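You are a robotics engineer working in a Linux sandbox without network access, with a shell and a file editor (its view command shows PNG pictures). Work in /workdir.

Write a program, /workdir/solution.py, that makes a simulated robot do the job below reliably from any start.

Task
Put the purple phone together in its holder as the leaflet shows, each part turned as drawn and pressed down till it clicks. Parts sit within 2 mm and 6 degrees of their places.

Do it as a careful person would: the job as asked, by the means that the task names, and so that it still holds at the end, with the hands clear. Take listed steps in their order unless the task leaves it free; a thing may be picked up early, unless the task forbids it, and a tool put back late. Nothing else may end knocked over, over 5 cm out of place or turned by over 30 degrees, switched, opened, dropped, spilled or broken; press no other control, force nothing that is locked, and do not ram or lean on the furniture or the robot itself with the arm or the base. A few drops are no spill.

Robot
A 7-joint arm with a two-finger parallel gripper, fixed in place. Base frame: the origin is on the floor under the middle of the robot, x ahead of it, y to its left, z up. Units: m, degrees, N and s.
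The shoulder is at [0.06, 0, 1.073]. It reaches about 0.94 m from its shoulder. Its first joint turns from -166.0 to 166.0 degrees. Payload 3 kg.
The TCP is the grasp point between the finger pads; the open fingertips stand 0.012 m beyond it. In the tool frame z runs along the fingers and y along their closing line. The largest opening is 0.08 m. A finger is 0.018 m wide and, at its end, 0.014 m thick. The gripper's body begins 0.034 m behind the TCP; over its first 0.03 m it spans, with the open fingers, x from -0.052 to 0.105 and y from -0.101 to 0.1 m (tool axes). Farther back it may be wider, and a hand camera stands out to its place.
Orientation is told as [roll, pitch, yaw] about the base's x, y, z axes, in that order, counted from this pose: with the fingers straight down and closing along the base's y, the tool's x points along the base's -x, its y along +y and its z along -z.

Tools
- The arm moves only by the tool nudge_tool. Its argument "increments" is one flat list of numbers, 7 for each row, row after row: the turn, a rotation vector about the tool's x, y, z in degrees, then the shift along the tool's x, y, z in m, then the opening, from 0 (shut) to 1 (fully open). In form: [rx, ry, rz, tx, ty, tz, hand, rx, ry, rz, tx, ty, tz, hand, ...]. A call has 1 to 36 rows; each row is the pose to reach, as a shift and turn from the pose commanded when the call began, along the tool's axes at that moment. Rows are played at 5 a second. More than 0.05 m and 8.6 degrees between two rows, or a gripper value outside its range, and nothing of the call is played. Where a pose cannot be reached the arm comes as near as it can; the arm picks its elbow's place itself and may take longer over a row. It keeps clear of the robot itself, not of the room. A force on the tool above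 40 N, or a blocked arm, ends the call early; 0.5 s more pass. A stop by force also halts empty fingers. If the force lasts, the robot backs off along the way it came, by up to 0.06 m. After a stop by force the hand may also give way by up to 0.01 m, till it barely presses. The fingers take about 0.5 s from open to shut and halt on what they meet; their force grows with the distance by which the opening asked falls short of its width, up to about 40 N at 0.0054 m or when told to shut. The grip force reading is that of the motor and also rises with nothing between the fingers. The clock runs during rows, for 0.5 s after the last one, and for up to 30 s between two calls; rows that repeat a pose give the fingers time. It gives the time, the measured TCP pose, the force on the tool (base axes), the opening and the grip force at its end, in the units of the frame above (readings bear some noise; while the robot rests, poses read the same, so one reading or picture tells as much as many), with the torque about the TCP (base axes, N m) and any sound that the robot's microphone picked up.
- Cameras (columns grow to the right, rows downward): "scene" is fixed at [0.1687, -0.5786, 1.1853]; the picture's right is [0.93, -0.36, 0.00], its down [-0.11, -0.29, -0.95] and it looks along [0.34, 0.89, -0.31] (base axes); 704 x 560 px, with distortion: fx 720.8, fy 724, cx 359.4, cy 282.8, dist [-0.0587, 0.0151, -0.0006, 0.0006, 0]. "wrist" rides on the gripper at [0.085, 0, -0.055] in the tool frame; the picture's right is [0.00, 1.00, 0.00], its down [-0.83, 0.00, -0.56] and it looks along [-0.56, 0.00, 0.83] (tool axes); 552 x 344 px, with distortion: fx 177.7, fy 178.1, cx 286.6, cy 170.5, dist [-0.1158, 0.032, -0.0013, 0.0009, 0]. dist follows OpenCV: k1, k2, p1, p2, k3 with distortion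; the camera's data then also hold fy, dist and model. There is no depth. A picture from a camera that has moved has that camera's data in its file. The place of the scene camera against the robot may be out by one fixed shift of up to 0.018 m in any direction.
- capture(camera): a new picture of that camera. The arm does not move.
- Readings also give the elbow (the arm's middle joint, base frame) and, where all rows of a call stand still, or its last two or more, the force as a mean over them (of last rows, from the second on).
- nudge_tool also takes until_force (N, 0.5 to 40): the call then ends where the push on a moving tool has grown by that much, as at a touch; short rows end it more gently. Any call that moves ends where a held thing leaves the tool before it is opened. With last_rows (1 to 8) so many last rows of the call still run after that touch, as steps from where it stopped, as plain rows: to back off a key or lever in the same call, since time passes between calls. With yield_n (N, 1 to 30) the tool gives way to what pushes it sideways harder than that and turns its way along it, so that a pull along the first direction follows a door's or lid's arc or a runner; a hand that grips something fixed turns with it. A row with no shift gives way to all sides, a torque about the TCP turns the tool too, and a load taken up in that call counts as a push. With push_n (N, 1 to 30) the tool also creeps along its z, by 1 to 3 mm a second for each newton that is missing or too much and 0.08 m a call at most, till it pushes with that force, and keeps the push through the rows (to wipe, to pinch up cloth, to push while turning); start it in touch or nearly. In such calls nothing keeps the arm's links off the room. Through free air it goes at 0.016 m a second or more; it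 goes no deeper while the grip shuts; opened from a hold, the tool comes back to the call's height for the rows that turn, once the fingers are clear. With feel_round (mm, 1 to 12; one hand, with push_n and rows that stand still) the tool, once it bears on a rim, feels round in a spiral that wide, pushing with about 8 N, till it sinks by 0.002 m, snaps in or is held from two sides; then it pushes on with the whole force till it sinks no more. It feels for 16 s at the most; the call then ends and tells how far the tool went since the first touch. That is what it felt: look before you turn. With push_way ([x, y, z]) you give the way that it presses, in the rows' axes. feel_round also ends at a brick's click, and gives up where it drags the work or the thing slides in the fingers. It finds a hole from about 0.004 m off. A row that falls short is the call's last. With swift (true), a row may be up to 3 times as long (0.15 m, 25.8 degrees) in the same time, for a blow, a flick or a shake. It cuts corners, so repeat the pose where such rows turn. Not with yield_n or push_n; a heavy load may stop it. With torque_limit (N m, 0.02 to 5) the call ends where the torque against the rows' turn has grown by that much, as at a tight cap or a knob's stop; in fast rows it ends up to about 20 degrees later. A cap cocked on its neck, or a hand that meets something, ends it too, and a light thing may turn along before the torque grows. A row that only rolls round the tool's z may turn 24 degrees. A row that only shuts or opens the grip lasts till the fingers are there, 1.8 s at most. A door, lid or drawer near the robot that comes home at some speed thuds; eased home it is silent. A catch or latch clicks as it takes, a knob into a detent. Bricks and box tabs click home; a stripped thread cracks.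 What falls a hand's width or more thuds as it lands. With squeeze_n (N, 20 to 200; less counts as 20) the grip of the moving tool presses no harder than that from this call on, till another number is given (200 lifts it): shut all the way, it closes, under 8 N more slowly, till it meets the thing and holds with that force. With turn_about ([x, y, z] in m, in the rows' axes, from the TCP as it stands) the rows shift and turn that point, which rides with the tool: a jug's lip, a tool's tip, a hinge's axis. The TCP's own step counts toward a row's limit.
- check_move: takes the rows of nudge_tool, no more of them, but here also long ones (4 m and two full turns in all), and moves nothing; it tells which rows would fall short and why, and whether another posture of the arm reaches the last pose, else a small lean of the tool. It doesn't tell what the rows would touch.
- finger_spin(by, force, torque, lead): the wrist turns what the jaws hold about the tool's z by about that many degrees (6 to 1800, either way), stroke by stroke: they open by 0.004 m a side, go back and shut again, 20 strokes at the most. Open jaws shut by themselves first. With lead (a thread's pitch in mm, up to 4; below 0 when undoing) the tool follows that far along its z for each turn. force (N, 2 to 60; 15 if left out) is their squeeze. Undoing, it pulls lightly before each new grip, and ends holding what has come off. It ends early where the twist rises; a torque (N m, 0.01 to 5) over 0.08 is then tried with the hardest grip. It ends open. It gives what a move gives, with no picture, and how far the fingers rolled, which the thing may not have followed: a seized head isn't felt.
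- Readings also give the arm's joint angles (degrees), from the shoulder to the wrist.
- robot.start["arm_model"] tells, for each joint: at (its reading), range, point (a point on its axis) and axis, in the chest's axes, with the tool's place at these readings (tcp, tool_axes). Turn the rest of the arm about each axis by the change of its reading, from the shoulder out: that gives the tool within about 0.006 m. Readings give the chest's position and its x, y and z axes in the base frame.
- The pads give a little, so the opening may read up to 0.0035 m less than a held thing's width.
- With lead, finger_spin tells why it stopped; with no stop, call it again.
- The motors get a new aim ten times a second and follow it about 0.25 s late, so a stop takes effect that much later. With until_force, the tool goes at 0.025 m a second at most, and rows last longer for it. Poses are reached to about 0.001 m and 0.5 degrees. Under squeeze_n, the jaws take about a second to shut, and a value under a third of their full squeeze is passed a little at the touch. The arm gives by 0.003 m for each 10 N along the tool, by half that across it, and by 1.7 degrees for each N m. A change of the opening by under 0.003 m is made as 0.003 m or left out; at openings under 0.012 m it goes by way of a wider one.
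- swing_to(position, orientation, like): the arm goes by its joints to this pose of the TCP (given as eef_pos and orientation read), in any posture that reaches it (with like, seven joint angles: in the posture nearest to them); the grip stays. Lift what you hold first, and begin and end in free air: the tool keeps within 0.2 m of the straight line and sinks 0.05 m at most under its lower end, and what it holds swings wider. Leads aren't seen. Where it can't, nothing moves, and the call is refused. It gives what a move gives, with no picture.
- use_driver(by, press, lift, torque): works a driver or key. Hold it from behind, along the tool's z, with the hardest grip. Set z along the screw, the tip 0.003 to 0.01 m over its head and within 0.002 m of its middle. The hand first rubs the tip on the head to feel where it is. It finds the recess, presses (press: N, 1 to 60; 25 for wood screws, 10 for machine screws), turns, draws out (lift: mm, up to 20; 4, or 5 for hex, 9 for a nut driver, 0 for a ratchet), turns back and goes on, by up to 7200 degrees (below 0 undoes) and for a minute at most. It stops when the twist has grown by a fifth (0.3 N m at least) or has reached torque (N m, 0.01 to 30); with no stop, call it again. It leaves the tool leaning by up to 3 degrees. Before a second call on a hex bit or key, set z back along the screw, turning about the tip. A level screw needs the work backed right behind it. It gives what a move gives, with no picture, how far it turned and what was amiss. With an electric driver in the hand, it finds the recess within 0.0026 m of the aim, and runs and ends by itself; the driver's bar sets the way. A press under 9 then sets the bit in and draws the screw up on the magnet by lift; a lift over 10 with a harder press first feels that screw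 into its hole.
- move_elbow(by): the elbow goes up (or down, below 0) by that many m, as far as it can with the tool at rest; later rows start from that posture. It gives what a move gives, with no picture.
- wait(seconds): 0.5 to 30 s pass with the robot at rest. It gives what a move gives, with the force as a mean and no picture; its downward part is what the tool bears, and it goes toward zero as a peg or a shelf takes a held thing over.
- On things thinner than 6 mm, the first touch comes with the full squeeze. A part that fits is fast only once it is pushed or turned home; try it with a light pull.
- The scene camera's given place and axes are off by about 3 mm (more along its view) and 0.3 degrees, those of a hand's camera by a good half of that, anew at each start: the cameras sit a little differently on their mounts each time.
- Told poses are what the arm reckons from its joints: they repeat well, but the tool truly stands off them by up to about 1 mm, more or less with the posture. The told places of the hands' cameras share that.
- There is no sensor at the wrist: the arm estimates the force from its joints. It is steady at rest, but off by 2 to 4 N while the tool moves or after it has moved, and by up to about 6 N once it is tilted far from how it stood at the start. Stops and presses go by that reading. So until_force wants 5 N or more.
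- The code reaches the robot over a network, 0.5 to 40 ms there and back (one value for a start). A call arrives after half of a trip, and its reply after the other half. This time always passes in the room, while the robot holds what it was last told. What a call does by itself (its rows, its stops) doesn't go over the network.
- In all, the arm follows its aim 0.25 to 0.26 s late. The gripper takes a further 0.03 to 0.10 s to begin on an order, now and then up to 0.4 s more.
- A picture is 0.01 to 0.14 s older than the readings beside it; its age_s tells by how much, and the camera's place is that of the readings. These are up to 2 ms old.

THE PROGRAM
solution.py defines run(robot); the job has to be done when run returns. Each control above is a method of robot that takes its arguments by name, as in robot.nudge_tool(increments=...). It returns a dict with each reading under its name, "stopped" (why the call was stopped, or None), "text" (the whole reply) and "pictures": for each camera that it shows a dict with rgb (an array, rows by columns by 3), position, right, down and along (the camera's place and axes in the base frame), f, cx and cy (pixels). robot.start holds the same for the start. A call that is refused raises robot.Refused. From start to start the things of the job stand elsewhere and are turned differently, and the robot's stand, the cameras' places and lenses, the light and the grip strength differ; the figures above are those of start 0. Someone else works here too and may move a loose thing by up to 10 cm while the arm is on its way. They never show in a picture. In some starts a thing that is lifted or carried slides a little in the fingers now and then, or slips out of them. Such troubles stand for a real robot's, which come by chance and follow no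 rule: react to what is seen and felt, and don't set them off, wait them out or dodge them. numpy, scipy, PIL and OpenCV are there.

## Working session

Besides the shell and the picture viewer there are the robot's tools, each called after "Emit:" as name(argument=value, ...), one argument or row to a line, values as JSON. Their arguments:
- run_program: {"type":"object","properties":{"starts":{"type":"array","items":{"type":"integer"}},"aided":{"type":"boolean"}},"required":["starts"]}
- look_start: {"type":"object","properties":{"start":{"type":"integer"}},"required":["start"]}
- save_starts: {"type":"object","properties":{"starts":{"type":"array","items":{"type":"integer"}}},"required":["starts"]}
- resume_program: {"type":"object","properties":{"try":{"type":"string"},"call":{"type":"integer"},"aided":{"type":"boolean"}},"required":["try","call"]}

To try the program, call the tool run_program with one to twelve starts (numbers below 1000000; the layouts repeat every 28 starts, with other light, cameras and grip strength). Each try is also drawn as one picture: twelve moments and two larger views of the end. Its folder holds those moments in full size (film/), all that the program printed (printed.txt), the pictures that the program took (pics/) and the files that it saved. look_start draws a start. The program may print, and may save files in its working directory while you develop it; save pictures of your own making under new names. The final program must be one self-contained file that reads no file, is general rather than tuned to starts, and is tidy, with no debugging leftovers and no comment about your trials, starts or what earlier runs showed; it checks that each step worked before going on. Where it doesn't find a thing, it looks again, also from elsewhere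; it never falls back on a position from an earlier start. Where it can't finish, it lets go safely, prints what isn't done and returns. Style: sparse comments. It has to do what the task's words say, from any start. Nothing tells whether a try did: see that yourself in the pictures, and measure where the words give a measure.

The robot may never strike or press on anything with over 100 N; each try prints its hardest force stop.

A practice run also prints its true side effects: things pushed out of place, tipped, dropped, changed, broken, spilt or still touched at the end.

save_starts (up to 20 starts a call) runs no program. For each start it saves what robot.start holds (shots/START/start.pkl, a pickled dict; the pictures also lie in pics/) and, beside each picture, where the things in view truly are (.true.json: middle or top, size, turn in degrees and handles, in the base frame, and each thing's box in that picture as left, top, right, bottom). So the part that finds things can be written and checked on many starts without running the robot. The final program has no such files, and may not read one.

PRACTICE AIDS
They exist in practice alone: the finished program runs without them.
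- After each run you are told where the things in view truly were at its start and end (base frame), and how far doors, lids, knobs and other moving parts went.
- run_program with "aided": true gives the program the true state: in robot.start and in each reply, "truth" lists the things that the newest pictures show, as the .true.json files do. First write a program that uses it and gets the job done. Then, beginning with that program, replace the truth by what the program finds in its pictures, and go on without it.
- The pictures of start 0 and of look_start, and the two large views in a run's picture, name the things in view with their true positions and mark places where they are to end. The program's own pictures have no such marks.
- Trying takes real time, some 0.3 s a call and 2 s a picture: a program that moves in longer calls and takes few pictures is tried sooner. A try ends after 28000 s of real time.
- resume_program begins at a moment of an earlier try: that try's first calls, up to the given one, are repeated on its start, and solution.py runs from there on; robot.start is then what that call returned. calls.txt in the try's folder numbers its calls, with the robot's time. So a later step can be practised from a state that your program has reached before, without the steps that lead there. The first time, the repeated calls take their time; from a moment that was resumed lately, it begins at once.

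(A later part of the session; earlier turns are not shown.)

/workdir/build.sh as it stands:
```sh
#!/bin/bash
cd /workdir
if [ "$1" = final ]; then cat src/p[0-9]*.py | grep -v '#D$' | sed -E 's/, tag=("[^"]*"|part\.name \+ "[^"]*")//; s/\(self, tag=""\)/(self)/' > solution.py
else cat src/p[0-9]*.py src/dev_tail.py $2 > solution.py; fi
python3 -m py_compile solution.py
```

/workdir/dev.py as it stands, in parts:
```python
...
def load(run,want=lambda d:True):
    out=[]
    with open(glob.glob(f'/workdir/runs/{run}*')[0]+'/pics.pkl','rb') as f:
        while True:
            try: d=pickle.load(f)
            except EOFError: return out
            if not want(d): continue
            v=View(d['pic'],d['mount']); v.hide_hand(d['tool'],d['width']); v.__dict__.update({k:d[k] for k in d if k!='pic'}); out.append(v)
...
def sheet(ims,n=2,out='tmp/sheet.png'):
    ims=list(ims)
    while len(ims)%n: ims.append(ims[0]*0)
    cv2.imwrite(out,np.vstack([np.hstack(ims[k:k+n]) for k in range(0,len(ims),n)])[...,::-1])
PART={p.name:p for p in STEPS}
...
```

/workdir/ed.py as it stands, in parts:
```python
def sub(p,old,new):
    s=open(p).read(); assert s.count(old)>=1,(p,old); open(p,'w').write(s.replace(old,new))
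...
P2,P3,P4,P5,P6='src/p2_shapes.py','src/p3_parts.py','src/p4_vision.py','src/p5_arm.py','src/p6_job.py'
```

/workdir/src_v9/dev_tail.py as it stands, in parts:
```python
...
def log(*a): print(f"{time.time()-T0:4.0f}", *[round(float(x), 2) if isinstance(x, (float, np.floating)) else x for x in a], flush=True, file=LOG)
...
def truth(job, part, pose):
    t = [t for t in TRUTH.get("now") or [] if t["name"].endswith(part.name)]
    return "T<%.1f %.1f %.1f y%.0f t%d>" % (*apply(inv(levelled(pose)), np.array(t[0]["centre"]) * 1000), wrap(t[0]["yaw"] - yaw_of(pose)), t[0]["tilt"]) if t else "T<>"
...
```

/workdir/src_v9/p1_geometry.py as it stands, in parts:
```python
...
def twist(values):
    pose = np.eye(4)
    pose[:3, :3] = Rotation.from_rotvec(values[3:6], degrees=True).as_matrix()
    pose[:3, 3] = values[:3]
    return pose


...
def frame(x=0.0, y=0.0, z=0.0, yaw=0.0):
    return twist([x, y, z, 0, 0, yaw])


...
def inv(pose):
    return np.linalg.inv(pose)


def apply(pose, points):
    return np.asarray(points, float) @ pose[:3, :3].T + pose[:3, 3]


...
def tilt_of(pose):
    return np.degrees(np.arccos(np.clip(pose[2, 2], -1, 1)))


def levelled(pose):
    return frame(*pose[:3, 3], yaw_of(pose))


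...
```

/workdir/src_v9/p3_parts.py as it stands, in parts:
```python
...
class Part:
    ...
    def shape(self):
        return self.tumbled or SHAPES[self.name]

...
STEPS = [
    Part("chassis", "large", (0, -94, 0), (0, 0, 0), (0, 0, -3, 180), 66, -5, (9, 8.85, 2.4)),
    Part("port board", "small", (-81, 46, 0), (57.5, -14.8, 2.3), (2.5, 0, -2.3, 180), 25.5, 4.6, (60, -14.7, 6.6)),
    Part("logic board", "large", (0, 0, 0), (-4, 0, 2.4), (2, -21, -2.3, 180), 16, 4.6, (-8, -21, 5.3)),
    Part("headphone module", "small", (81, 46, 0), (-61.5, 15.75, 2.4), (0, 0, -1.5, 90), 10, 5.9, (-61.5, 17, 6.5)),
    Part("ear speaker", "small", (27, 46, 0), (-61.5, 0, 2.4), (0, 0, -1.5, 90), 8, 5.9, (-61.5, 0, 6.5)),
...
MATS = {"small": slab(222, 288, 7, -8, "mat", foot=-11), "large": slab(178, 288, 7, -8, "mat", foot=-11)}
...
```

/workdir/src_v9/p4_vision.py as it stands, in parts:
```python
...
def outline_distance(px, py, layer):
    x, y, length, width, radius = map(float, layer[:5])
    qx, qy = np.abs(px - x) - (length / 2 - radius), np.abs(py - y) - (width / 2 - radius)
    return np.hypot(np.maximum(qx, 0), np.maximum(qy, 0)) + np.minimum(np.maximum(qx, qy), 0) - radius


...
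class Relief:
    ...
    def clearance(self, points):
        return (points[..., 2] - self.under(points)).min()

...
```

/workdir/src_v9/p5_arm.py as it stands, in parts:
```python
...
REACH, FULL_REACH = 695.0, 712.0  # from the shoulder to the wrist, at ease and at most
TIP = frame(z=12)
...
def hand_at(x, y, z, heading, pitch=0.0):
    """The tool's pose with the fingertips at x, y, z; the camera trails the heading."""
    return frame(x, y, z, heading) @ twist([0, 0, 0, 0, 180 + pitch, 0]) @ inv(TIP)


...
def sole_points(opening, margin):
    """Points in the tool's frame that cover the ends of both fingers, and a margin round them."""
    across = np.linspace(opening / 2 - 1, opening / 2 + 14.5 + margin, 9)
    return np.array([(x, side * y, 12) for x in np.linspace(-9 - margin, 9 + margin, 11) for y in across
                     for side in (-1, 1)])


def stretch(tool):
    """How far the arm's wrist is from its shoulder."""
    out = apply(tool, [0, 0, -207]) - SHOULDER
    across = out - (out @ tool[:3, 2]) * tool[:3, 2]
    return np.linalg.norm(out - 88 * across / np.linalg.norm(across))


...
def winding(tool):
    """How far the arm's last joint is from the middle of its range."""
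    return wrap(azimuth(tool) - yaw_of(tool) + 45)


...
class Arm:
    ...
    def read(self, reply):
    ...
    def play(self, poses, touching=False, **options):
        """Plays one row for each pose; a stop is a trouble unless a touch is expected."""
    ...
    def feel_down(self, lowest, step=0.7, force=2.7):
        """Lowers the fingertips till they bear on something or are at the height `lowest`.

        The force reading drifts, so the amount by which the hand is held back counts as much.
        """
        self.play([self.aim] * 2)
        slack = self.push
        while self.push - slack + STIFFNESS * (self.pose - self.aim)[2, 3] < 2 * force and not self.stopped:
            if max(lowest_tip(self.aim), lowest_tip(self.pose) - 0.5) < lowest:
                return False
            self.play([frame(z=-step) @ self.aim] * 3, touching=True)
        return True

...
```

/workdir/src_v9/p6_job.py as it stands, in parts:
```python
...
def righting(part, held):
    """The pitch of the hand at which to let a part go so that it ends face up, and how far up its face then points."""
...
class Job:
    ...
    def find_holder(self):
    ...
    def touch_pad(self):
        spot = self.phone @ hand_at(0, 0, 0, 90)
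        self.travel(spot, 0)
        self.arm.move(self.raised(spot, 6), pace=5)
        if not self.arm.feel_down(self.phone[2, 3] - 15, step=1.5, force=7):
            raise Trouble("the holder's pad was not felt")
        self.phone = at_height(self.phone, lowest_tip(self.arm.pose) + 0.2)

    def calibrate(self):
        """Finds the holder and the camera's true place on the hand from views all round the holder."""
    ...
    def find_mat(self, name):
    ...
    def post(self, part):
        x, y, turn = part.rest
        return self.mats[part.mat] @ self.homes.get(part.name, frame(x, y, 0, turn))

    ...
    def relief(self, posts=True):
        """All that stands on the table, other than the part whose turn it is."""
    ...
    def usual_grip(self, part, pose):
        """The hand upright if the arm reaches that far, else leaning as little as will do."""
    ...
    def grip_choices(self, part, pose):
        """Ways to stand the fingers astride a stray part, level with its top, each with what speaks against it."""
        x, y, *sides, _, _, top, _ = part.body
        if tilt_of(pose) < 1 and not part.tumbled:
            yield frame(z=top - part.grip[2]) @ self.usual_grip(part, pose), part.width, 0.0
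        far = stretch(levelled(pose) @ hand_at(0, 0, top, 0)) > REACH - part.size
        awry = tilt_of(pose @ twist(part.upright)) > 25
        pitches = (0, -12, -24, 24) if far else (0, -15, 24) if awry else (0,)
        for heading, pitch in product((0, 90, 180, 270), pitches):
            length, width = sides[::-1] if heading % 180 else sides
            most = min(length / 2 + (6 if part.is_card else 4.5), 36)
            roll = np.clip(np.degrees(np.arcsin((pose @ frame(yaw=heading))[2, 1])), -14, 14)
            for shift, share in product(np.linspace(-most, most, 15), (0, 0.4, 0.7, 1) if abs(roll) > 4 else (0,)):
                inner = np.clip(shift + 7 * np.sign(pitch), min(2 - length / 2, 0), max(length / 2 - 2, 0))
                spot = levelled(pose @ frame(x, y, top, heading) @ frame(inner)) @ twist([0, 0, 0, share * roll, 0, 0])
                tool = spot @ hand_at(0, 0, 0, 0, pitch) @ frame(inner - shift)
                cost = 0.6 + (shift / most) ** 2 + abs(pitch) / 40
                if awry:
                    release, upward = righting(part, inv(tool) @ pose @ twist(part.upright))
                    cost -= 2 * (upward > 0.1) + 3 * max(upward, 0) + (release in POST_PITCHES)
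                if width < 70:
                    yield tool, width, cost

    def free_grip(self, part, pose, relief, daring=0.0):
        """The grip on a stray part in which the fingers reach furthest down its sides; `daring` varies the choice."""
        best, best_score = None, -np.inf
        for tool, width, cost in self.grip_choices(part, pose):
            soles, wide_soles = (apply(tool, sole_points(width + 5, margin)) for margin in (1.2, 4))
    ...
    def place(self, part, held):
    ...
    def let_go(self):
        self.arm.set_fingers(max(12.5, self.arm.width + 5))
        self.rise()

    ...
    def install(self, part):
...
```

View /workdir/tmp/sheet.png

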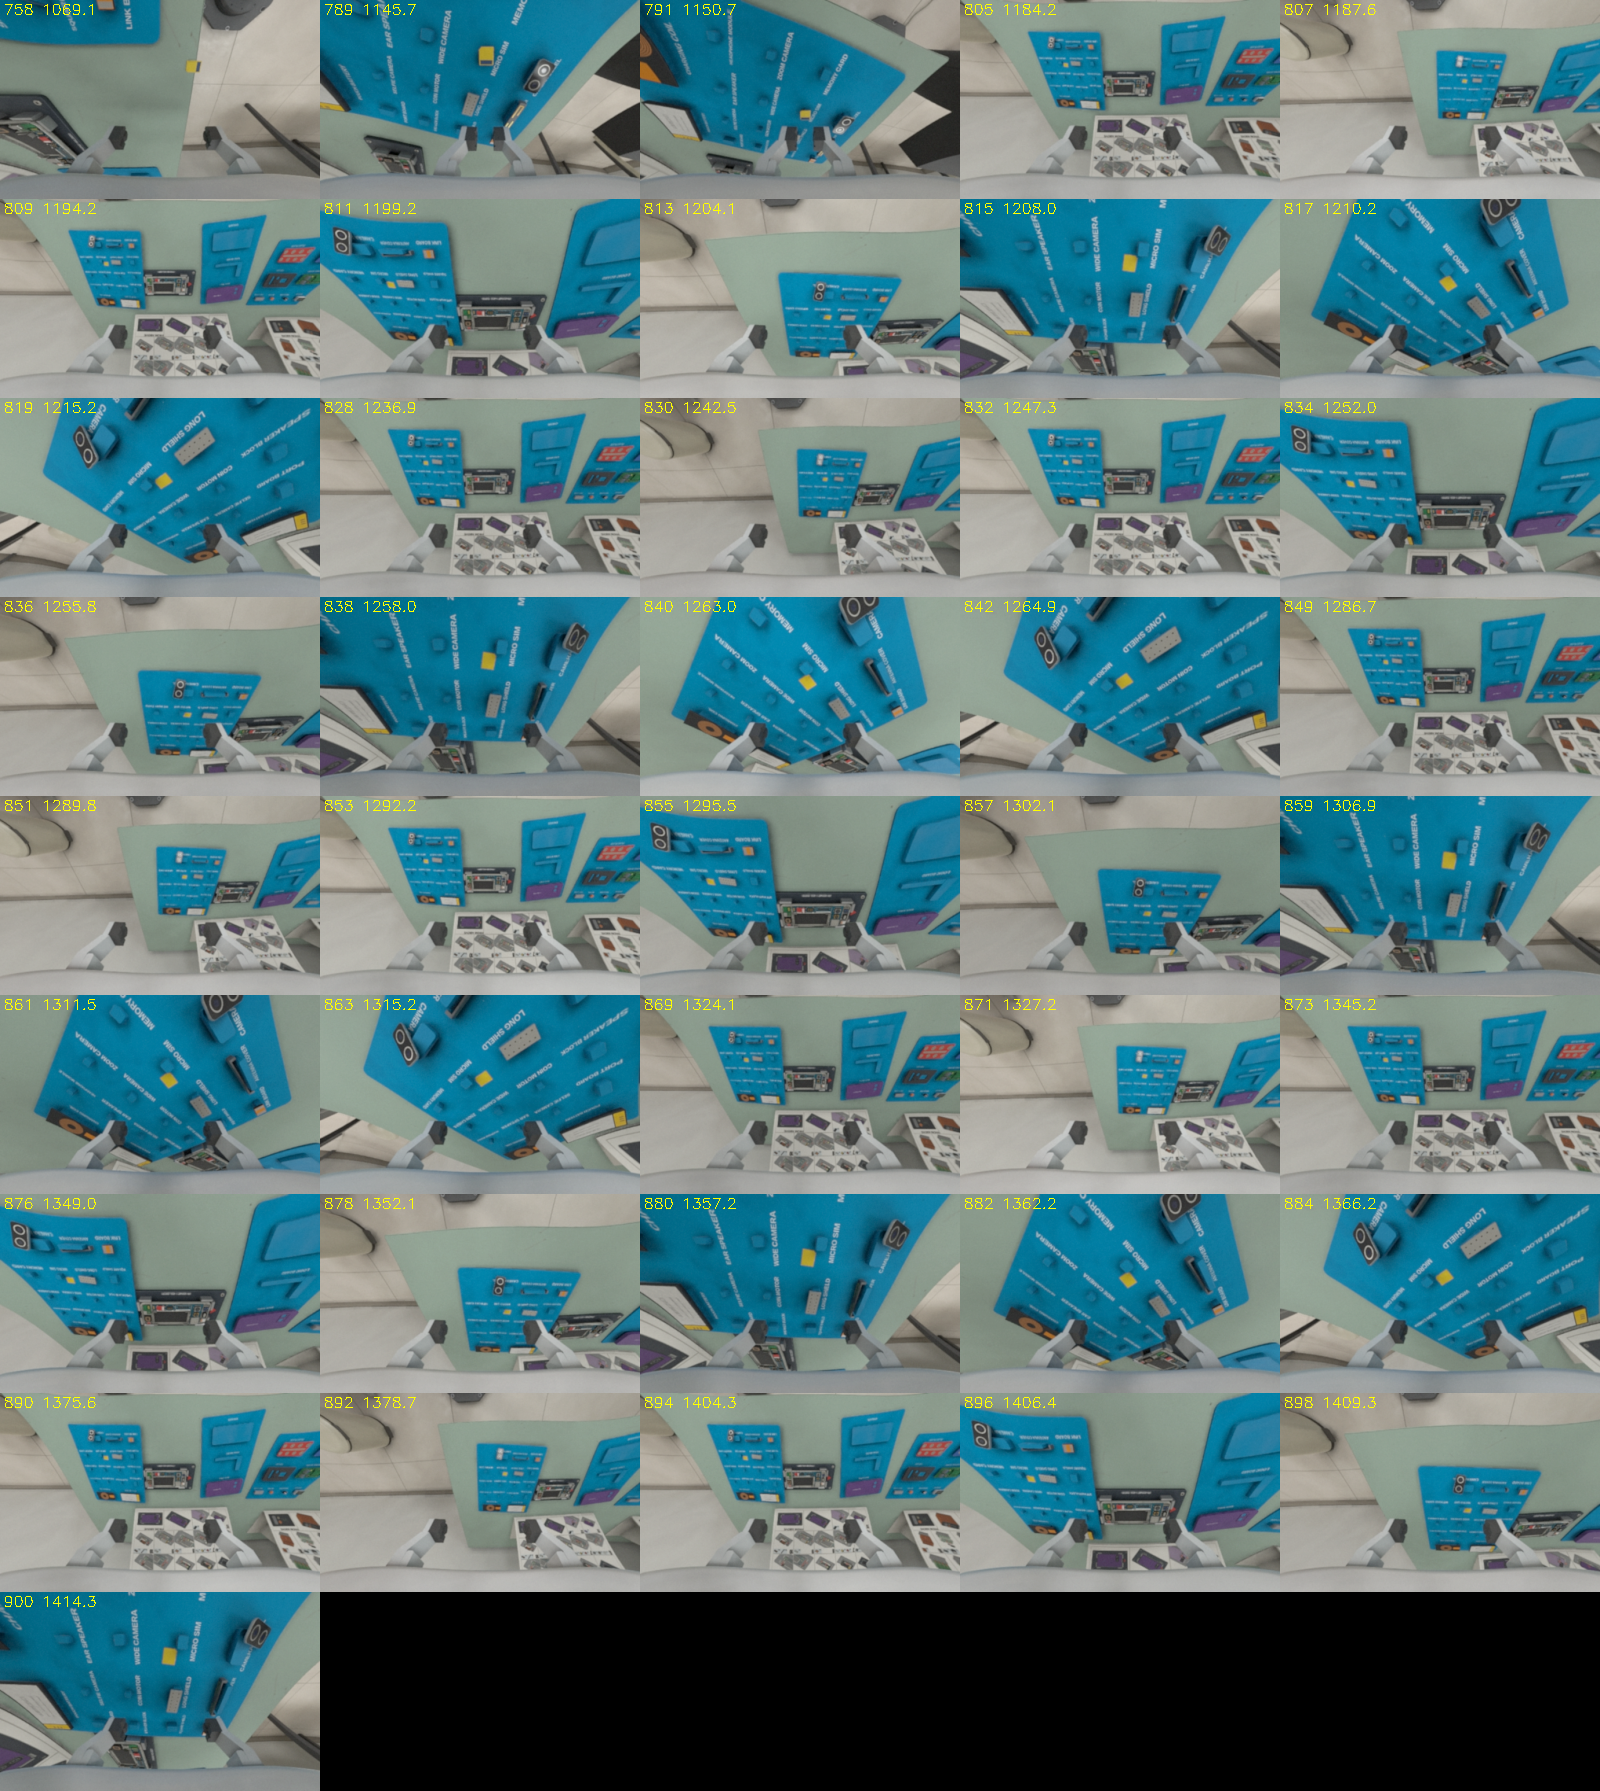

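```bash
cd /workdir && cat > tmp/a.py <<'E'
exec(open('dev.py').read())
ims=[]
for k,c in ((621,(287,95)),(789,(287,97)),(791,(287,195)),(815,(290,110))):
    im=cv2.imread(f'runs/071_start15/pics/{k}_wrist.png')[c[1]-45:c[1]+45,c[0]-45:c[0]+45]
    ims.append(cv2.resize((255*(im/255)**(1/1.5)).astype(np.uint8),(400,400),interpolation=cv2.INTER_CUBIC))
cv2.imwrite('tmp/sheet.png',np.hstack(ims))
sh=PART['back shell']
for x,y,yaw in ((665,635,-82),(652,639,-79),(690,650,-88),(670,660,-100)):
    pose=frame(x,y,751,yaw); print(x,y,yaw,'dist',np.hypot(x-60,y).round())
    for px,pitch,roll,dy in ((56,-24,0,0),(60,-24,0,0),(56,-30,0,0),(56,-24,6,0),(56,-24,-6,0),(56,-24,0,-10),(56,-24,0,10),(56,-24,6,-10),(56,-24,-6,-10),(56,-24,-10,0),(56,-24,10,0)):
        t=pose@frame(px,0,1.7,180+dy)@twist([0,0,0,roll,0,0])@hand_at(0,0,0,0,pitch)
        print('  ',px,pitch,roll,dy,round(stretch(t)),end=';')
    print()
E
python3 tmp/a.py; sed -n 725,750p runs/071_start15/calls.txt | tr '\n' ';'
```

```text
665 635 -82 dist 877.0
   56 -24 0 0 722;   60 -24 0 0 720;   56 -30 0 0 715;   56 -24 6 0 737;   56 -24 -6 0 708;   56 -24 0 -10 712;   56 -24 0 10 734;   56 -24 6 -10 725;   56 -24 -6 -10 700;   56 -24 -10 0 700;   56 -24 10 0 748;
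652 639 -79 dist 871.0
   56 -24 0 0 720;   60 -24 0 0 719;   56 -30 0 0 714;   56 -24 6 0 736;   56 -24 -6 0 706;   56 -24 0 -10 710;   56 -24 0 10 733;   56 -24 6 -10 723;   56 -24 -6 -10 698;   56 -24 -10 0 697;   56 -24 10 0 748;
690 650 -88 dist 905.0
   56 -24 0 0 739;   60 -24 0 0 737;   56 -30 0 0 731;   56 -24 6 0 753;   56 -24 -6 0 727;   56 -24 0 -10 730;   56 -24 0 10 750;   56 -24 6 -10 742;   56 -24 -6 -10 720;   56 -24 -10 0 719;   56 -24 10 0 763;
670 660 -100 dist 899.0
   56 -24 0 0 713;   60 -24 0 0 709;   56 -30 0 0 703;   56 -24 6 0 723;   56 -24 -6 0 704;   56 -24 0 -10 706;   56 -24 0 10 721;   56 -24 6 -10 714;   56 -24 -6 -10 700;   56 -24 -10 0 698;   56 -24 10 0 730;
725 1015.6 s nudge_tool;726 1016.9 s nudge_tool;727 1019.4 s nudge_tool;728 1021.1 s nudge_tool;729 1022.0 s nudge_tool;730 1023.1 s nudge_tool;731 1028.5 s nudge_tool;732 1028.5 s capture;733 1029.6 s nudge_tool;734 1029.7 s capture;735 1030.6 s nudge_tool;736 1031.5 s nudge_tool;737 1032.8 s nudge_tool;738 1034.5 s nudge_tool;739 1035.7 s nudge_tool;740 1037.2 s nudge_tool;741 1037.9 s nudge_tool;742 1038.8 s nudge_tool;743 1039.7 s nudge_tool;744 1042.1 s nudge_tool;745 1043.0 s nudge_tool;746 1043.7 s nudge_tool;747 1046.8 s nudge_tool;748 1046.8 s capture;749 1052.2 s nudge_tool;750 1052.2 s capture;
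```

View /workdir/tmp/sheet.png

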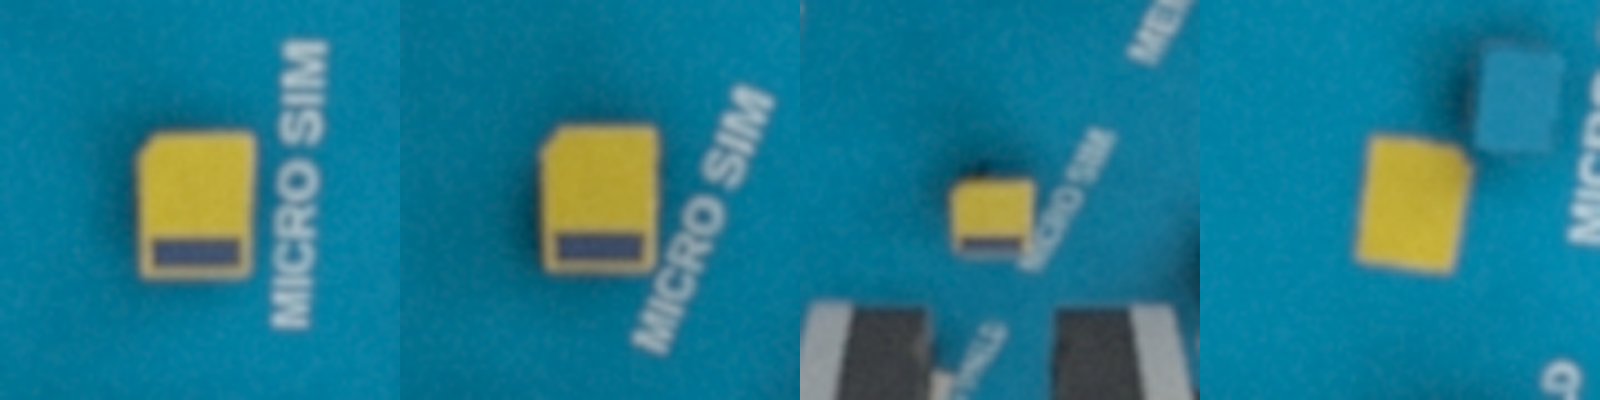

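```bash
cd /workdir
cat > tmp/a.py <<'E'
exec(open('dev.py').read())
rows={}
for s in range(14):
    for f in glob.glob(f'shots/{s}/pics/*scene*.true.json'):
        d=json.load(open(f)); d=d if isinstance(d,list) else d.get('things',d)
        for t in d:
            if t['name'].endswith('back shell') and 'phone' in t['name'] or t['name']=='back shell': rows[s]=(*np.array(t['centre'][:2])*1000,t['yaw'])
new={14:(29,625,101,686,-50),15:(477,607,570,621,-82),16:(530,514,624,518,-88),17:(500,553,594,552,-91),18:(481,520,575,524,-87),19:(503,533,596,518,-99),20:(465,604,557,621,-79),21:(10,682,74,750,-43),22:(-2,693,56,767,-38),23:(56,631,112,706,-37),24:(520,595,614,589,-93),25:(491,473,584,465,-95)}
for s,(a,b,c,d,y) in new.items(): rows[s]=(c+(c-a)*96/94,d+(d-b)*96/94,y)
J=Job.__new__(Job); sh=PART['back shell']
for s,(x,y,yaw) in sorted(rows.items()):
    pose=frame(x,y,751,yaw); t=J.usual_grip(sh,pose)
    print(s,round(x),round(y),yaw,'dist',np.hypot(x-60,y).round(),'usual',round(stretch(t)),'x',(inv(pose)@t@TIP)[0,3].round(),'near end',round(stretch(pose@hand_at(56,0,1.7,180,-24))))
E
python3 tmp/a.py; cat ed.py; cat x25.py; cat src/dev_tail.py
```

```text
14 175 748 -50 dist 757.0 usual 677 x -0.0 near end 600
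15 665 635 -82 dist 877.0 usual 722 x 56.0 near end 722
16 720 522 -88 dist 842.0 usual 703 x 33.0 near end 691
17 690 551 -91 dist 837.0 usual 689 x 33.0 near end 676
18 671 528 -87 dist 808.0 usual 694 x 17.0 near end 656
19 691 503 -99 dist 807.0 usual 686 x 16.0 near end 637
20 651 638 -79 dist 870.0 usual 719 x 56.0 near end 719
21 139 819 -43 dist 823.0 usual 689 x 29.0 near end 671
22 115 843 -38 dist 844.0 usual 709 x 33.0 near end 698
23 169 783 -37 dist 790.0 usual 690 x 12.0 near end 657
24 710 583 -93 dist 873.0 usual 706 x 56.0 near end 706
25 679 457 -95 dist 769.0 usual 689 x -0.0 near end 612
def sub(p,old,new):
    s=open(p).read(); assert s.count(old)>=1,(p,old); open(p,'w').write(s.replace(old,new))
def between(p,a,b,new):
    s=open(p).read(); i=s.index(a); j=s.index(b,i); open(p,'w').write(s[:i]+new+s[j:])
P2,P3,P4,P5,P6='src/p2_shapes.py','src/p3_parts.py','src/p4_vision.py','src/p5_arm.py','src/p6_job.py'

_adv = Job.advance; PT={}
def adv(s, part, *a):
    PT.setdefault(part.name,time.time())
    if time.time() - T0 > 1700: log("  GIVEUP"); raise s.robot.Refused("dev time cap")
    return _adv(s, part, *a)
Job.advance = adv
_inspect = Job.inspect; NI={}
def insp(s, part, *a):
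    t=[t for t in TRUTH.get("now") or [] if t["name"].endswith(part.name)]
    r=_inspect(s, part, *a); NI[part.name]=0 if r[0]>0.5 else NI.get(part.name,0)+1
    if NI[part.name]>9: raise GiveUp("lost")
    return r
Job.inspect = insp
class GiveUp(Exception): pass
_inst2=Job.install
def inst2(s,part):
    try: _inst2(s,part)
    except GiveUp:
        log("  GIVEUP lost", truth(s,part,s.phone)); s.let_go()
        if part.name in("chassis","logic board"): raise Trouble("lost")
Job.install=inst2


import pickle, time, sys
np.set_printoptions(precision=2, suppress=True, linewidth=200)
LOG = open('log.txt', 'w'); T0 = time.time(); TRUTH = {}; INJECT = {}
def log(*a): print(f"{time.time()-T0:4.0f}", *[round(float(x), 2) if isinstance(x, (float, np.floating)) else x for x in a], flush=True, file=LOG)
def xyz(T): return np.r_[T[:3, 3], yaw_of(T)]
def keep(job, picture):
    tag = job.left[0].name + " " + sys._getframe(2).f_code.co_qualname.replace("Job.", "").split(".")[0] if job.left else "end"
    with open("pics.pkl", "ab") as f: pickle.dump(dict(tag=tag, pic=picture, tool=job.arm.pose, width=job.arm.width, mount=job.mount, phone=job.phone, mats=dict(job.mats), truth=TRUTH.get("now"), t=time.time()-T0), f)
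def truth(job, part, pose):
    t = [t for t in TRUTH.get("now") or [] if t["name"].endswith(part.name)]
    return "T<%.1f %.1f %.1f y%.0f t%d>" % (*apply(inv(levelled(pose)), np.array(t[0]["centre"]) * 1000), wrap(t[0]["yaw"] - yaw_of(pose)), t[0]["tilt"]) if t else "T<>"
class Spy:
    def __init__(s, r): s.r = r; s.start = r.start; s.Refused = r.Refused
    def __getattr__(s, k):
        def call(**kw):
            share = INJECT.pop("drop", None) if k == "nudge_tool" else None
            if share is not None:
                rows = np.reshape(kw["increments"], (-1, 7)); n = int(share * (len(rows) - 1))
                rows[n:, 6] = min((INJECT["width"] + 4) / 80, 1); kw["increments"] = [float(x) for x in rows[:n + 3].ravel()]
            o = getattr(s.r, k)(**kw)
            if share is not None: o = dict(o, stopped="INJECTED: the held thing left the tool")
            t = o.get("truth"); TRUTH["now"] = t["things"] if isinstance(t, dict) and "things" in t else t
            return o
        return call
_run = run
def run(robot):
    try: _run(Spy(robot))
    except Exception:
        import traceback; log("  CRASH", traceback.format_exc()[-900:]); print("CRASH"); raise SystemExit(1)
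```

```bash
cd /workdir && cat > tmp/e.py <<'E'
from ed import *
sub(P6,'''                cost = 0.6 + (shift / most) ** 2 + abs(pitch) / 40
                if awry:
                    release, upward = righting(part, inv(tool) @ pose @ twist(part.upright))
''','''                held = inv(tool) @ pose @ twist(part.upright)
                askew = abs(winding(self.post(part) @ inv(held))) > 135  # it could not go back square on its post
                cost = 0.6 + (shift / most) ** 2 + abs(pitch) / 40 + 1.5 * askew
                if awry:
                    release, upward = righting(part, held)
''')
sub(P6,'''                if width < 70:
                    yield tool, width, cost
''','''                if width < 70:
                    yield tool, width, cost
        if far and part.width > 60:  # by its near end, with the hand leaning sideways too
            for roll in (-7.5, -6, -4, 4, 6, 7.5):
                end = levelled(pose @ frame(57, 0, top, 180)) @ twist([0, 0, 0, roll, 0, 0])
                yield end @ hand_at(0, 0, 0, 0, -24), part.width, 3.0
''')
sub(P5,"self.play([frame(z=-step) @ self.aim] * 3, touching=True)","self.play([self.aim @ frame(z=step)] * 3, touching=True)")
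E
PYTHONPATH=. python3 tmp/e.py && cat > tmp/a.py <<'E'
exec(open('dev.py').read())
sh=PART['back shell']
for x,y,yaw in ((665,635,-82),(652,639,-79),(672,641,-80),(680,645,-80),(690,650,-88)):
    class A: dice=np.random.default_rng(0)
    J=Job.__new__(Job); J.phone=frame(625,409,753.8,-90); pose=frame(x,y,751,yaw)
    J.mats={'large':pose@frame(0,-96),'small':frame(560,140,751,-92)}; J.homes={}; J.left=STEPS[-2:]; J.edge=None; J.arm=A
    g=J.free_grip(sh,pose,J.relief())
    if g is None: print(x,y,'none'); continue
    rel=inv(pose)@g.tool
    print(x,y,round(stretch(g.tool)),(rel@TIP)[:3,3],'roll',np.degrees(np.arcsin(rel[2,1])).round(1),'depth',round(g.depth,1),g.grounded,g.usual, apply(rel@TIP,[(9,33,0),(9,-33,0),(9,50,0),(9,-50,0)]).round(1).tolist())
E
python3 tmp/a.py; grep -n '#D$' src/p6_job.py | cut -c1-170
```

```text
665 635 714 [54.77  0.35  0.2 ] roll -4.0 depth 7.8 True False [[63.0, -32.3, -5.8], [63.0, 33.5, -1.2], [63.0, -49.3, -6.9], [63.0, 50.5, 0.0]]
652 639 712 [54.77  0.35  0.2 ] roll -4.0 depth 7.8 True False [[63.0, -32.3, -5.8], [63.0, 33.5, -1.2], [63.0, -49.3, -6.9], [63.0, 50.5, 0.0]]
672 641 none
680 645 none
690 650 none
104:        keep(self, reply["pictures"]["wrist"])  #D
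129:            log("guess", xyz(guess), likely)  #D
134:                log("survey", xyz(self.phone), score)  #D
157:            log("calibrated", xyz(self.phone), values, score)  #D
172:            log(name, [s for _, s in found], pose is not None and xyz(inv(self.phone) @ pose), score)  #D
186:        log("  edge", ticks[rises.argmax() + 6] - 250, rises.max(), np.sort(rises)[-14])  #D
213:        log("  search", xyz(inv(post) @ pose), score)  #D
218:        log("  refine", xyz(inv(post) @ pose), score, truth(self, part, pose))  #D
267:        self.feat = edges, face, flat  #D
278:        self.feats = []  #D
282:            self.feats.append((pose, swarm.rate(pose), *self.feat, guess, swarm.rate(guess)))  #D
283:            log("    reading", xyz(inv(self.phone) @ pose), tilt_of(pose), "R", swarm.rate(guess), swarm.rate(pose), "S F", *self.feat)  #D
300:        log("  sightings", [(*xyz(inv(self.phone) @ p)[:2].round().tolist(), round(swarm.rate(p), 2)) for p in poses[:5]], truth(self, part, self.phone))  #D
321:            log("  weighed", score, tilt_of(pose), truth(self, part, frame(*apply(pose, skin.middle), yaw_of(pose))))  #D
332:                log("  weighed", score, tilt_of(pose), truth(self, part, frame(*apply(pose, skin.middle), yaw_of(pose))))  #D
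452:        log("  drag", _, goal, yaw_of(drag.spin), drag.awkward, inv(self.phone)[:2, :3] @ drag.direction)  #D
464:        log("  slid", "to", xyz(inv(self.phone) @ drag.after(distance) @ pose), truth(self, part, drag.after(distance) @ pose))  #D
479:            log("  felt", lowest_tip(arm.pose) - lowest_tip(grip.tool), gently)  #D
487:        w1 = arm.width  #D
489:        log("  gripped", grip.width, arm.width, w1, truth(self, part, pose))  #D
523:        log("  held", self.arm.width, truth(self, part, self.arm.pose @ held))  #D
525:        log("  release", self.arm.width, xyz(inv(self.seat(part)) @ self.arm.pose @ held))  #D
527:        log("  placed", truth(self, part, self.seat(part)))  #D
540:        log("  put back", pitch, truth(self, part, self.perch))  #D
557:        log("  turned over", pitch, truth(self, part, self.phone))  #D
580:        log("phone", offset, score, proud)  #D
611:        log("  free grip", untwist(inv(pose) @ grip.tool @ TIP @ twist([0, 0, 0, 0, 180, 0])), grip.width, grip.depth, grip.grounded, "U" if grip.usual else "")  #D
623:        log(part.name)  #D
633:                log("  TROUBLE", trouble, truth(self, part, self.phone))  #D
```

```bash
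cd /workdir && cat > tmp/e.py <<'E'
from ed import *
sub(P6,'''        if far and part.width > 60:  # by its near end, with the hand leaning sideways too
            for roll in (-7.5, -6, -4, 4, 6, 7.5):
                end = levelled(pose @ frame(57, 0, top, 180)) @ twist([0, 0, 0, roll, 0, 0])
                yield end @ hand_at(0, 0, 0, 0, -24), part.width, 3.0
''','''        if far and part.width > 60:  # by its near end, with the hand rolled and slewed towards the shoulder
            for roll, slew in product((-6, 6), (0, -12, 12)):
                end = levelled(pose @ frame(57 - abs(slew) / 4, 0, top, 180 + slew)) @ twist([0, 0, 0, roll, 0, 0])
                yield end @ hand_at(0, 0, 0, 0, -24), part.width + abs(slew) / 3, 3 + abs(slew)
''')
E
PYTHONPATH=. python3 tmp/e.py && python3 tmp/a.py && cat > x36.py <<'E'

def xrun(s):
    global FULL_REACH
    s.find_holder(); s.touch_pad(); s.calibrate()
    for name in MATS: s.find_mat(name)
    shell = STEPS[-2]; s.left = [STEPS[0], shell] + STEPS[1:-2] + STEPS[-1:]
    s.install(STEPS[0]); s.left.pop(0)
    if int(s.robot.start["pictures"]["wrist"]["cx"] * 10) % 2: FULL_REACH = stretch(s.post(shell) @ hand_at(56, 0, 1.7, 180, -24)) - 19
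    log("  FULL", FULL_REACH)
    _put = Job.put_down
    def put(j, part, held, pitch):
        log("  in hand", truth(j, part, j.arm.pose @ held), tilt_of(j.arm.pose @ held)); _put(j, part, held, pitch)
    Job.put_down = put
    def put_in(j, part, held):
        j.place(part, held); return True
    Job.put_in = put_in
    try: s.install(shell)
    except Trouble as t: log("  gave up", t)
    s.let_go()
Job.run = xrun
E
./build.sh dev x36.py
```

```text
665 635 none
652 639 none
672 641 none
680 645 none
690 650 none
```

Emit:
run_program(
  starts=[43,48,71,76,99,104],
  aided=true,
)

```text
start 43: the program ran to its end; ended at 337 s after 204 calls; force stops 0; side effects: none; picture: runs/072_start43/film.png
truly, at the start (base frame, m): phone chassis middle [0.476, 0.607, 0.755], turned -82.0 degrees; logic board middle [0.569, 0.621, 0.753], turned -82.0 degrees; port board middle [0.61, 0.218, 0.753], turned -92.0 degrees; selfie camera middle [0.608, 0.164, 0.753], turned -92.0 degrees; ear speaker middle [0.607, 0.11, 0.753], turned -92.0 degrees; headphone module middle [0.605, 0.056, 0.753], turned -92.0 degrees; speaker block middle [0.56, 0.22, 0.754], turned -92.0 degrees; coin motor middle [0.558, 0.166, 0.753], turned -92.0 degrees; wide camera middle [0.557, 0.112, 0.753], turned -92.0 degrees; zoom camera middle [0.555, 0.058, 0.753], turned -92.0 degrees; square shield middle [0.508, 0.221, 0.752], turned -92.0 degrees; long shield middle [0.506, 0.167, 0.752], turned -92.0 degrees; micro sim middle [0.505, 0.113, 0.751], turned -92.0 degrees; memory card middle [0.503, 0.059, 0.751], turned -92.0 degrees; link board middle [0.456, 0.223, 0.752], turned -92.0 degrees; pouch battery middle [0.671, 0.189, 0.753], turned -92.0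 degrees
truly, at the end (base frame, m): phone chassis middle [0.625, 0.41, 0.758], turned -90.0 degrees; logic board middle [0.57, 0.621, 0.753], turned -81.0 degrees; port board middle [0.61, 0.218, 0.753], turned -92.0 degrees; selfie camera middle [0.608, 0.164, 0.753], turned -92.0 degrees; ear speaker middle [0.607, 0.11, 0.753], turned -92.0 degrees; headphone module middle [0.605, 0.056, 0.753], turned -92.0 degrees; speaker block middle [0.56, 0.22, 0.754], turned -92.0 degrees; coin motor middle [0.558, 0.166, 0.753], turned -92.0 degrees; wide camera middle [0.557, 0.112, 0.753], turned -92.0 degrees; zoom camera middle [0.555, 0.058, 0.753], turned -92.0 degrees; square shield middle [0.508, 0.221, 0.752], turned -92.0 degrees; long shield middle [0.506, 0.167, 0.752], turned -92.0 degrees; micro sim middle [0.505, 0.113, 0.751], turned -92.0 degrees; memory card middle [0.503, 0.059, 0.751], turned -92.0 degrees; link board middle [0.456, 0.223, 0.752], turned -92.0 degrees; pouch battery middle [0.671, 0.189, 0.753], turned -92.0 degrees

start 48: the program ran to its end; ended at 386 s after 237 calls; force stops 0; side effects: none; picture: runs/072_start48/film.png
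truly, at the start (base frame, m): phone chassis middle [0.465, 0.604, 0.755], turned -79.0 degrees; logic board middle [0.557, 0.621, 0.753], turned -79.0 degrees; port board middle [0.562, 0.226, 0.753], turned -93.0 degrees; selfie camera middle [0.559, 0.172, 0.753], turned -93.0 degrees; ear speaker middle [0.557, 0.118, 0.753], turned -93.0 degrees; headphone module middle [0.554, 0.064, 0.753], turned -93.0 degrees; speaker block middle [0.512, 0.229, 0.754], turned -93.0 degrees; coin motor middle [0.51, 0.175, 0.753], turned -93.0 degrees; wide camera middle [0.507, 0.121, 0.753], turned -93.0 degrees; zoom camera middle [0.504, 0.067, 0.753], turned -93.0 degrees; square shield middle [0.46, 0.231, 0.752], turned -93.0 degrees; long shield middle [0.458, 0.177, 0.752], turned -93.0 degrees; micro sim middle [0.455, 0.123, 0.751], turned -93.0 degrees; memory card middle [0.452, 0.069, 0.751], turned -93.0 degrees; link board middle [0.408, 0.234, 0.752], turned -93.0 degrees; pouch battery middle [0.623, 0.196, 0.753], turned -93.0 degrees
truly, at the end (base frame, m): phone chassis middle [0.575, 0.41, 0.758], turned -90.0 degrees; logic board middle [0.558, 0.621, 0.753], turned -79.0 degrees; port board middle [0.562, 0.226, 0.753], turned -93.0 degrees; selfie camera middle [0.559, 0.172, 0.753], turned -93.0 degrees; ear speaker middle [0.557, 0.118, 0.753], turned -93.0 degrees; headphone module middle [0.554, 0.064, 0.753], turned -93.0 degrees; speaker block middle [0.512, 0.229, 0.754], turned -93.0 degrees; coin motor middle [0.51, 0.175, 0.753], turned -93.0 degrees; wide camera middle [0.507, 0.121, 0.753], turned -93.0 degrees; zoom camera middle [0.504, 0.067, 0.753], turned -93.0 degrees; square shield middle [0.46, 0.231, 0.752], turned -93.0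 degrees; long shield middle [0.458, 0.177, 0.752], turned -93.0 degrees; micro sim middle [0.455, 0.123, 0.751], turned -93.0 degrees; memory card middle [0.452, 0.069, 0.751], turned -93.0 degrees; link board middle [0.408, 0.234, 0.752], turned -93.0 degrees; pouch battery middle [0.623, 0.196, 0.753], turned -93.0 degrees

start 71: the program ran to its end; ended at 603 s after 293 calls; force stops 0; side effects: none; picture: runs/072_start71/film.png
truly, at the start (base frame, m): phone chassis middle [0.477, 0.607, 0.755], turned -82.0 degrees; logic board middle [0.57, 0.621, 0.753], turned -82.0 degrees; port board middle [0.61, 0.218, 0.753], turned -92.0 degrees; selfie camera middle [0.608, 0.164, 0.753], turned -92.0 degrees; ear speaker middle [0.607, 0.11, 0.753], turned -92.0 degrees; headphone module middle [0.605, 0.056, 0.753], turned -92.0 degrees; speaker block middle [0.56, 0.219, 0.754], turned -92.0 degrees; coin motor middle [0.559, 0.165, 0.753], turned -92.0 degrees; wide camera middle [0.557, 0.111, 0.753], turned -92.0 degrees; zoom camera middle [0.555, 0.057, 0.753], turned -92.0 degrees; square shield middle [0.508, 0.221, 0.752], turned -92.0 degrees; long shield middle [0.507, 0.167, 0.752], turned -92.0 degrees; micro sim middle [0.505, 0.113, 0.751], turned -92.0 degrees; memory card middle [0.503, 0.059, 0.751], turned -92.0 degrees; link board middle [0.456, 0.223, 0.752], turned -92.0 degrees; pouch battery middle [0.671, 0.188, 0.753], turned -92.0 degrees
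truly, at the end (base frame, m): phone chassis middle [0.625, 0.41, 0.758], turned -90.0 degrees; logic board middle [0.57, 0.621, 0.753], turned -82.0 degrees; port board middle [0.61, 0.218, 0.753], turned -92.0 degrees; selfie camera middle [0.608, 0.164, 0.753], turned -92.0 degrees; ear speaker middle [0.607, 0.11, 0.753], turned -92.0 degrees; headphone module middle [0.605, 0.056, 0.753], turned -92.0 degrees; speaker block middle [0.56, 0.219, 0.754], turned -92.0 degrees; coin motor middle [0.559, 0.165, 0.753], turned -92.0 degrees; wide camera middle [0.557, 0.111, 0.753], turned -92.0 degrees; zoom camera middle [0.555, 0.057, 0.753], turned -92.0 degrees; square shield middle [0.508, 0.221, 0.752], turned -92.0 degrees; long shield middle [0.507, 0.167, 0.752], turned -92.0 degrees; micro sim middle [0.505, 0.113, 0.751], turned -92.0 degrees; memory card middle [0.503, 0.059, 0.751], turned -92.0 degrees; link board middle [0.456, 0.223, 0.752], turned -92.0 degrees; pouch battery middle [0.671, 0.188, 0.753], turned -92.0 degrees

start 76: the program ran to its end; ended at 644 s after 317 calls; force stops 0; side effects: none; picture: runs/072_start76/film.png
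truly, at the start (base frame, m): phone chassis middle [0.465, 0.604, 0.755], turned -79.0 degrees; logic board middle [0.557, 0.621, 0.753], turned -79.0 degrees; port board middle [0.562, 0.226, 0.753], turned -93.0 degrees; selfie camera middle [0.559, 0.172, 0.753], turned -93.0 degrees; ear speaker middle [0.557, 0.118, 0.753], turned -93.0 degrees; headphone module middle [0.554, 0.064, 0.753], turned -93.0 degrees; speaker block middle [0.512, 0.229, 0.754], turned -93.0 degrees; coin motor middle [0.51, 0.175, 0.753], turned -93.0 degrees; wide camera middle [0.507, 0.121, 0.753], turned -93.0 degrees; zoom camera middle [0.504, 0.067, 0.753], turned -93.0 degrees; square shield middle [0.46, 0.231, 0.752], turned -93.0 degrees; long shield middle [0.458, 0.177, 0.752], turned -93.0 degrees; micro sim middle [0.455, 0.123, 0.751], turned -93.0 degrees; memory card middle [0.452, 0.069, 0.751], turned -93.0 degrees; link board middle [0.408, 0.234, 0.752], turned -93.0 degrees; pouch battery middle [0.623, 0.196, 0.753], turned -93.0 degrees
truly, at the end (base frame, m): phone chassis middle [0.575, 0.41, 0.758], turned -90.0 degrees; logic board middle [0.557, 0.621, 0.753], turned -79.0 degrees; port board middle [0.562, 0.226, 0.753], turned -93.0 degrees; selfie camera middle [0.559, 0.172, 0.753], turned -93.0 degrees; ear speaker middle [0.557, 0.118, 0.753], turned -93.0 degrees; headphone module middle [0.554, 0.064, 0.753], turned -93.0 degrees; speaker block middle [0.512, 0.229, 0.754], turned -93.0 degrees; coin motor middle [0.51, 0.175, 0.753], turned -93.0 degrees; wide camera middle [0.507, 0.121, 0.753], turned -93.0 degrees; zoom camera middle [0.504, 0.067, 0.753], turned -93.0 degrees; square shield middle [0.46, 0.231, 0.752], turned -93.0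 degrees; long shield middle [0.458, 0.177, 0.752], turned -93.0 degrees; micro sim middle [0.455, 0.123, 0.751], turned -93.0 degrees; memory card middle [0.452, 0.069, 0.751], turned -93.0 degrees; link board middle [0.408, 0.234, 0.752], turned -93.0 degrees; pouch battery middle [0.623, 0.196, 0.753], turned -93.0 degrees

start 99: the program ran to its end; ended at 376 s after 223 calls; force stops 0; side effects: none; picture: runs/072_start99/film.png
truly, at the start (base frame, m): phone chassis middle [0.476, 0.607, 0.755], turned -82.0 degrees; logic board middle [0.569, 0.621, 0.753], turned -82.0 degrees; port board middle [0.61, 0.218, 0.753], turned -92.0 degrees; selfie camera middle [0.608, 0.164, 0.753], turned -92.0 degrees; ear speaker middle [0.607, 0.11, 0.753], turned -92.0 degrees; headphone module middle [0.605, 0.056, 0.753], turned -92.0 degrees; speaker block middle [0.56, 0.22, 0.754], turned -92.0 degrees; coin motor middle [0.558, 0.166, 0.753], turned -92.0 degrees; wide camera middle [0.557, 0.112, 0.753], turned -92.0 degrees; zoom camera middle [0.555, 0.058, 0.753], turned -92.0 degrees; square shield middle [0.508, 0.221, 0.752], turned -92.0 degrees; long shield middle [0.506, 0.167, 0.752], turned -92.0 degrees; micro sim middle [0.505, 0.113, 0.751], turned -92.0 degrees; memory card middle [0.503, 0.059, 0.751], turned -92.0 degrees; link board middle [0.456, 0.223, 0.752], turned -92.0 degrees; pouch battery middle [0.671, 0.189, 0.753], turned -92.0 degrees
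truly, at the end (base frame, m): phone chassis middle [0.625, 0.41, 0.758], turned -90.0 degrees; logic board middle [0.57, 0.621, 0.753], turned -81.0 degrees; port board middle [0.61, 0.218, 0.753], turned -92.0 degrees; selfie camera middle [0.608, 0.164, 0.753], turned -92.0 degrees; ear speaker middle [0.607, 0.11, 0.753], turned -92.0 degrees; headphone module middle [0.605, 0.056, 0.753], turned -92.0 degrees; speaker block middle [0.56, 0.22, 0.754], turned -92.0 degrees; coin motor middle [0.558, 0.166, 0.753], turned -92.0 degrees; wide camera middle [0.557, 0.112, 0.753], turned -92.0 degrees; zoom camera middle [0.555, 0.058, 0.753], turned -92.0 degrees; square shield middle [0.508, 0.221, 0.752], turned -92.0 degrees; long shield middle [0.506, 0.167, 0.752], turned -92.0 degrees; micro sim middle [0.505, 0.113, 0.751], turned -92.0 degrees; memory card middle [0.503, 0.059, 0.751], turned -92.0 degrees; link board middle [0.456, 0.223, 0.752], turned -92.0 degrees; pouch battery middle [0.671, 0.189, 0.753], turned -92.0 degrees

start 104: the program ran to its end; ended at 275 s after 176 calls; force stops 0; side effects: none; picture: runs/072_start104/film.png
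truly, at the start (base frame, m): phone chassis middle [0.465, 0.604, 0.755], turned -79.0 degrees; logic board middle [0.557, 0.621, 0.753], turned -79.0 degrees; port board middle [0.562, 0.226, 0.753], turned -93.0 degrees; selfie camera middle [0.559, 0.172, 0.753], turned -93.0 degrees; ear speaker middle [0.557, 0.118, 0.753], turned -93.0 degrees; headphone module middle [0.554, 0.064, 0.753], turned -93.0 degrees; speaker block middle [0.512, 0.229, 0.754], turned -93.0 degrees; coin motor middle [0.51, 0.175, 0.753], turned -93.0 degrees; wide camera middle [0.507, 0.121, 0.753], turned -93.0 degrees; zoom camera middle [0.504, 0.067, 0.753], turned -93.0 degrees; square shield middle [0.46, 0.231, 0.752], turned -93.0 degrees; long shield middle [0.458, 0.177, 0.752], turned -93.0 degrees; micro sim middle [0.455, 0.123, 0.751], turned -93.0 degrees; memory card middle [0.452, 0.069, 0.751], turned -93.0 degrees; link board middle [0.408, 0.234, 0.752], turned -93.0 degrees; pouch battery middle [0.623, 0.196, 0.753], turned -93.0 degrees
truly, at the end (base frame, m): phone chassis middle [0.575, 0.41, 0.758], turned -90.0 degrees; logic board middle [0.558, 0.622, 0.753], turned -79.0 degrees; ear speaker middle [0.557, 0.118, 0.753], turned -93.0 degrees; headphone module middle [0.554, 0.064, 0.753], turned -93.0 degrees; coin motor middle [0.51, 0.175, 0.753], turned -93.0 degrees; wide camera middle [0.507, 0.121, 0.753], turned -93.0 degrees; zoom camera middle [0.504, 0.067, 0.753], turned -93.0 degrees; square shield middle [0.46, 0.231, 0.752], turned -93.0 degrees; long shield middle [0.458, 0.177, 0.752], turned -93.0 degrees; micro sim middle [0.455, 0.123, 0.751], turned -93.0 degrees; memory card middle [0.452, 0.069, 0.751], turned -93.0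 degrees; link board middle [0.408, 0.234, 0.752], turned -93.0 degrees; charging coil middle [0.617, 0.088, 0.752], turned -93.0 degrees; antenna cover middle [0.406, 0.18, 0.754], turned -3.0 degrees; back shell middle [0.575, 0.41, 0.762], turned -90.0 degrees; camera bezel middle [0.403, 0.126, 0.752], turned -3.0 degrees
```

```bash
cd /workdir && python3 summ.py 072; python3 summ.py 072_start104 shell; cat > tmp/b.py <<'E'
exec(open('dev.py').read())
sh=PART['back shell']
for x,y,yaw in ((665,635,-82),):
    class A: dice=np.random.default_rng(0)
    J=Job.__new__(Job); J.phone=frame(625,409,753.8,-90); pose=frame(x,y,751,yaw)
    J.mats={'large':pose@frame(0,-96),'small':frame(560,140,751,-92)}; J.homes={}; J.left=STEPS[-2:]; J.edge=None; J.arm=A
    R=J.relief()
    for tool,w,c in list(J.grip_choices(sh,pose))[-6:]:
        soles=apply(tool,sole_points(w+5,1.2)); a,b,_=apply(inv(pose),soles).T
        print(round(stretch(tool)),round(winding(tool)),outline_distance(a,b,sh.shape[0]).min().round(1),round(R.clearance(soles),1),round(w/2*abs((inv(tool)@pose)[1,2]),1))
E
python3 tmp/b.py
```

```text
== runs/072_start104
back she noroom ?185 g7.7 back-19() ?175 g5.2U
== runs/072_start43
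chassis gave noclick
back she noroom ?189 noroom ?189 noroom ?189 g7.7 back-19() ?172 g5.2U
== runs/072_start48
back she noroom ?184 noroom ?183 g7.6 back-19() ?179 g5.2 back0() notheld@ ?172 g5.2 back0()
== runs/072_start71
back she noroom ?187 noroom ?190 noroom ?188 noroom ?190 noroom ?188 noroom ?188 noroom ?188 noroom ?189 noroom ?189 noroom ?188 noroom ?190 noroom ?190 noroom ?189 noroom ?187 noroom gave
== runs/072_start76
back she noroom ?186 noroom ?185 noroom ?184 g7.5 SLIP@ ?170 noroom ?168 noroom ?170 noroom ?170 noroom ?169 noroom ?169 noroom ?168 noroom ?169 noroom ?170 noroom ?170 noroom ?168 noroom gave
== runs/072_start99
back she ?185 noroom ?186 noroom ?187 noroom ?185 g7.6 back-19() ?167 g5.2U
== runs/072_start104
search [ 0.    1.29  0.   -0.  ] 0.95
refine [-0.84  1.51  0.11 -0.07] 0.2 T<>
TROUBLE there is no room for the fingers beside the back shell T<>
sightings [(-229.0, 75.0, 1.22)] T<>
reading [-228.69   75.54   -2.23   10.65] 0.0 R 1.37 1.36 S F 0.29 0.87 False
reading [-228.69   75.54   -2.23   10.65] 0.0 R 1.36 1.36 S F 0.29 0.87 False
weighed 1.85 0.0 T<>
free grip [  55.26    0.41    1.3   -37.12    9.15 -174.62] 66.0 7.74 True
felt -1.76 False
gripped 66.0 65.3 70.6 T<>
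in hand T<> 5.85
put back -19 T<>
search [2.58 0.   0.   0.  ] 0.94
refine [-1.04 -0.38 -4.72 -0.52] 0.34 T<>
sightings [(-193.0, -111.0, 0.87)] T<>
reading [-195.03 -111.34   -7.17   10.14] 0.0 R 1.26 1.06 S F 0.54 0.89 False
reading [-195.03 -111.34   -7.17   10.14] 0.0 R 1.07 1.06 S F 0.54 0.89 False
weighed 1.75 0.0 T<>
free grip [  0.   0.   0.   0.  -0. 180.] 66 5.2 False U
felt 0.56 False
gripped 66 65.4 70.9 T<>
held 65.4 T<>
placed T<>
707 -10 0.8 3.7 3.4
699 2 0.9 3.5 3.7
720 -22 0.1 3.5 3.7
736 -10 0.8 3.9 3.4
723 2 0.1 3.7 3.7
755 -22 0.9 4.2 3.7
```

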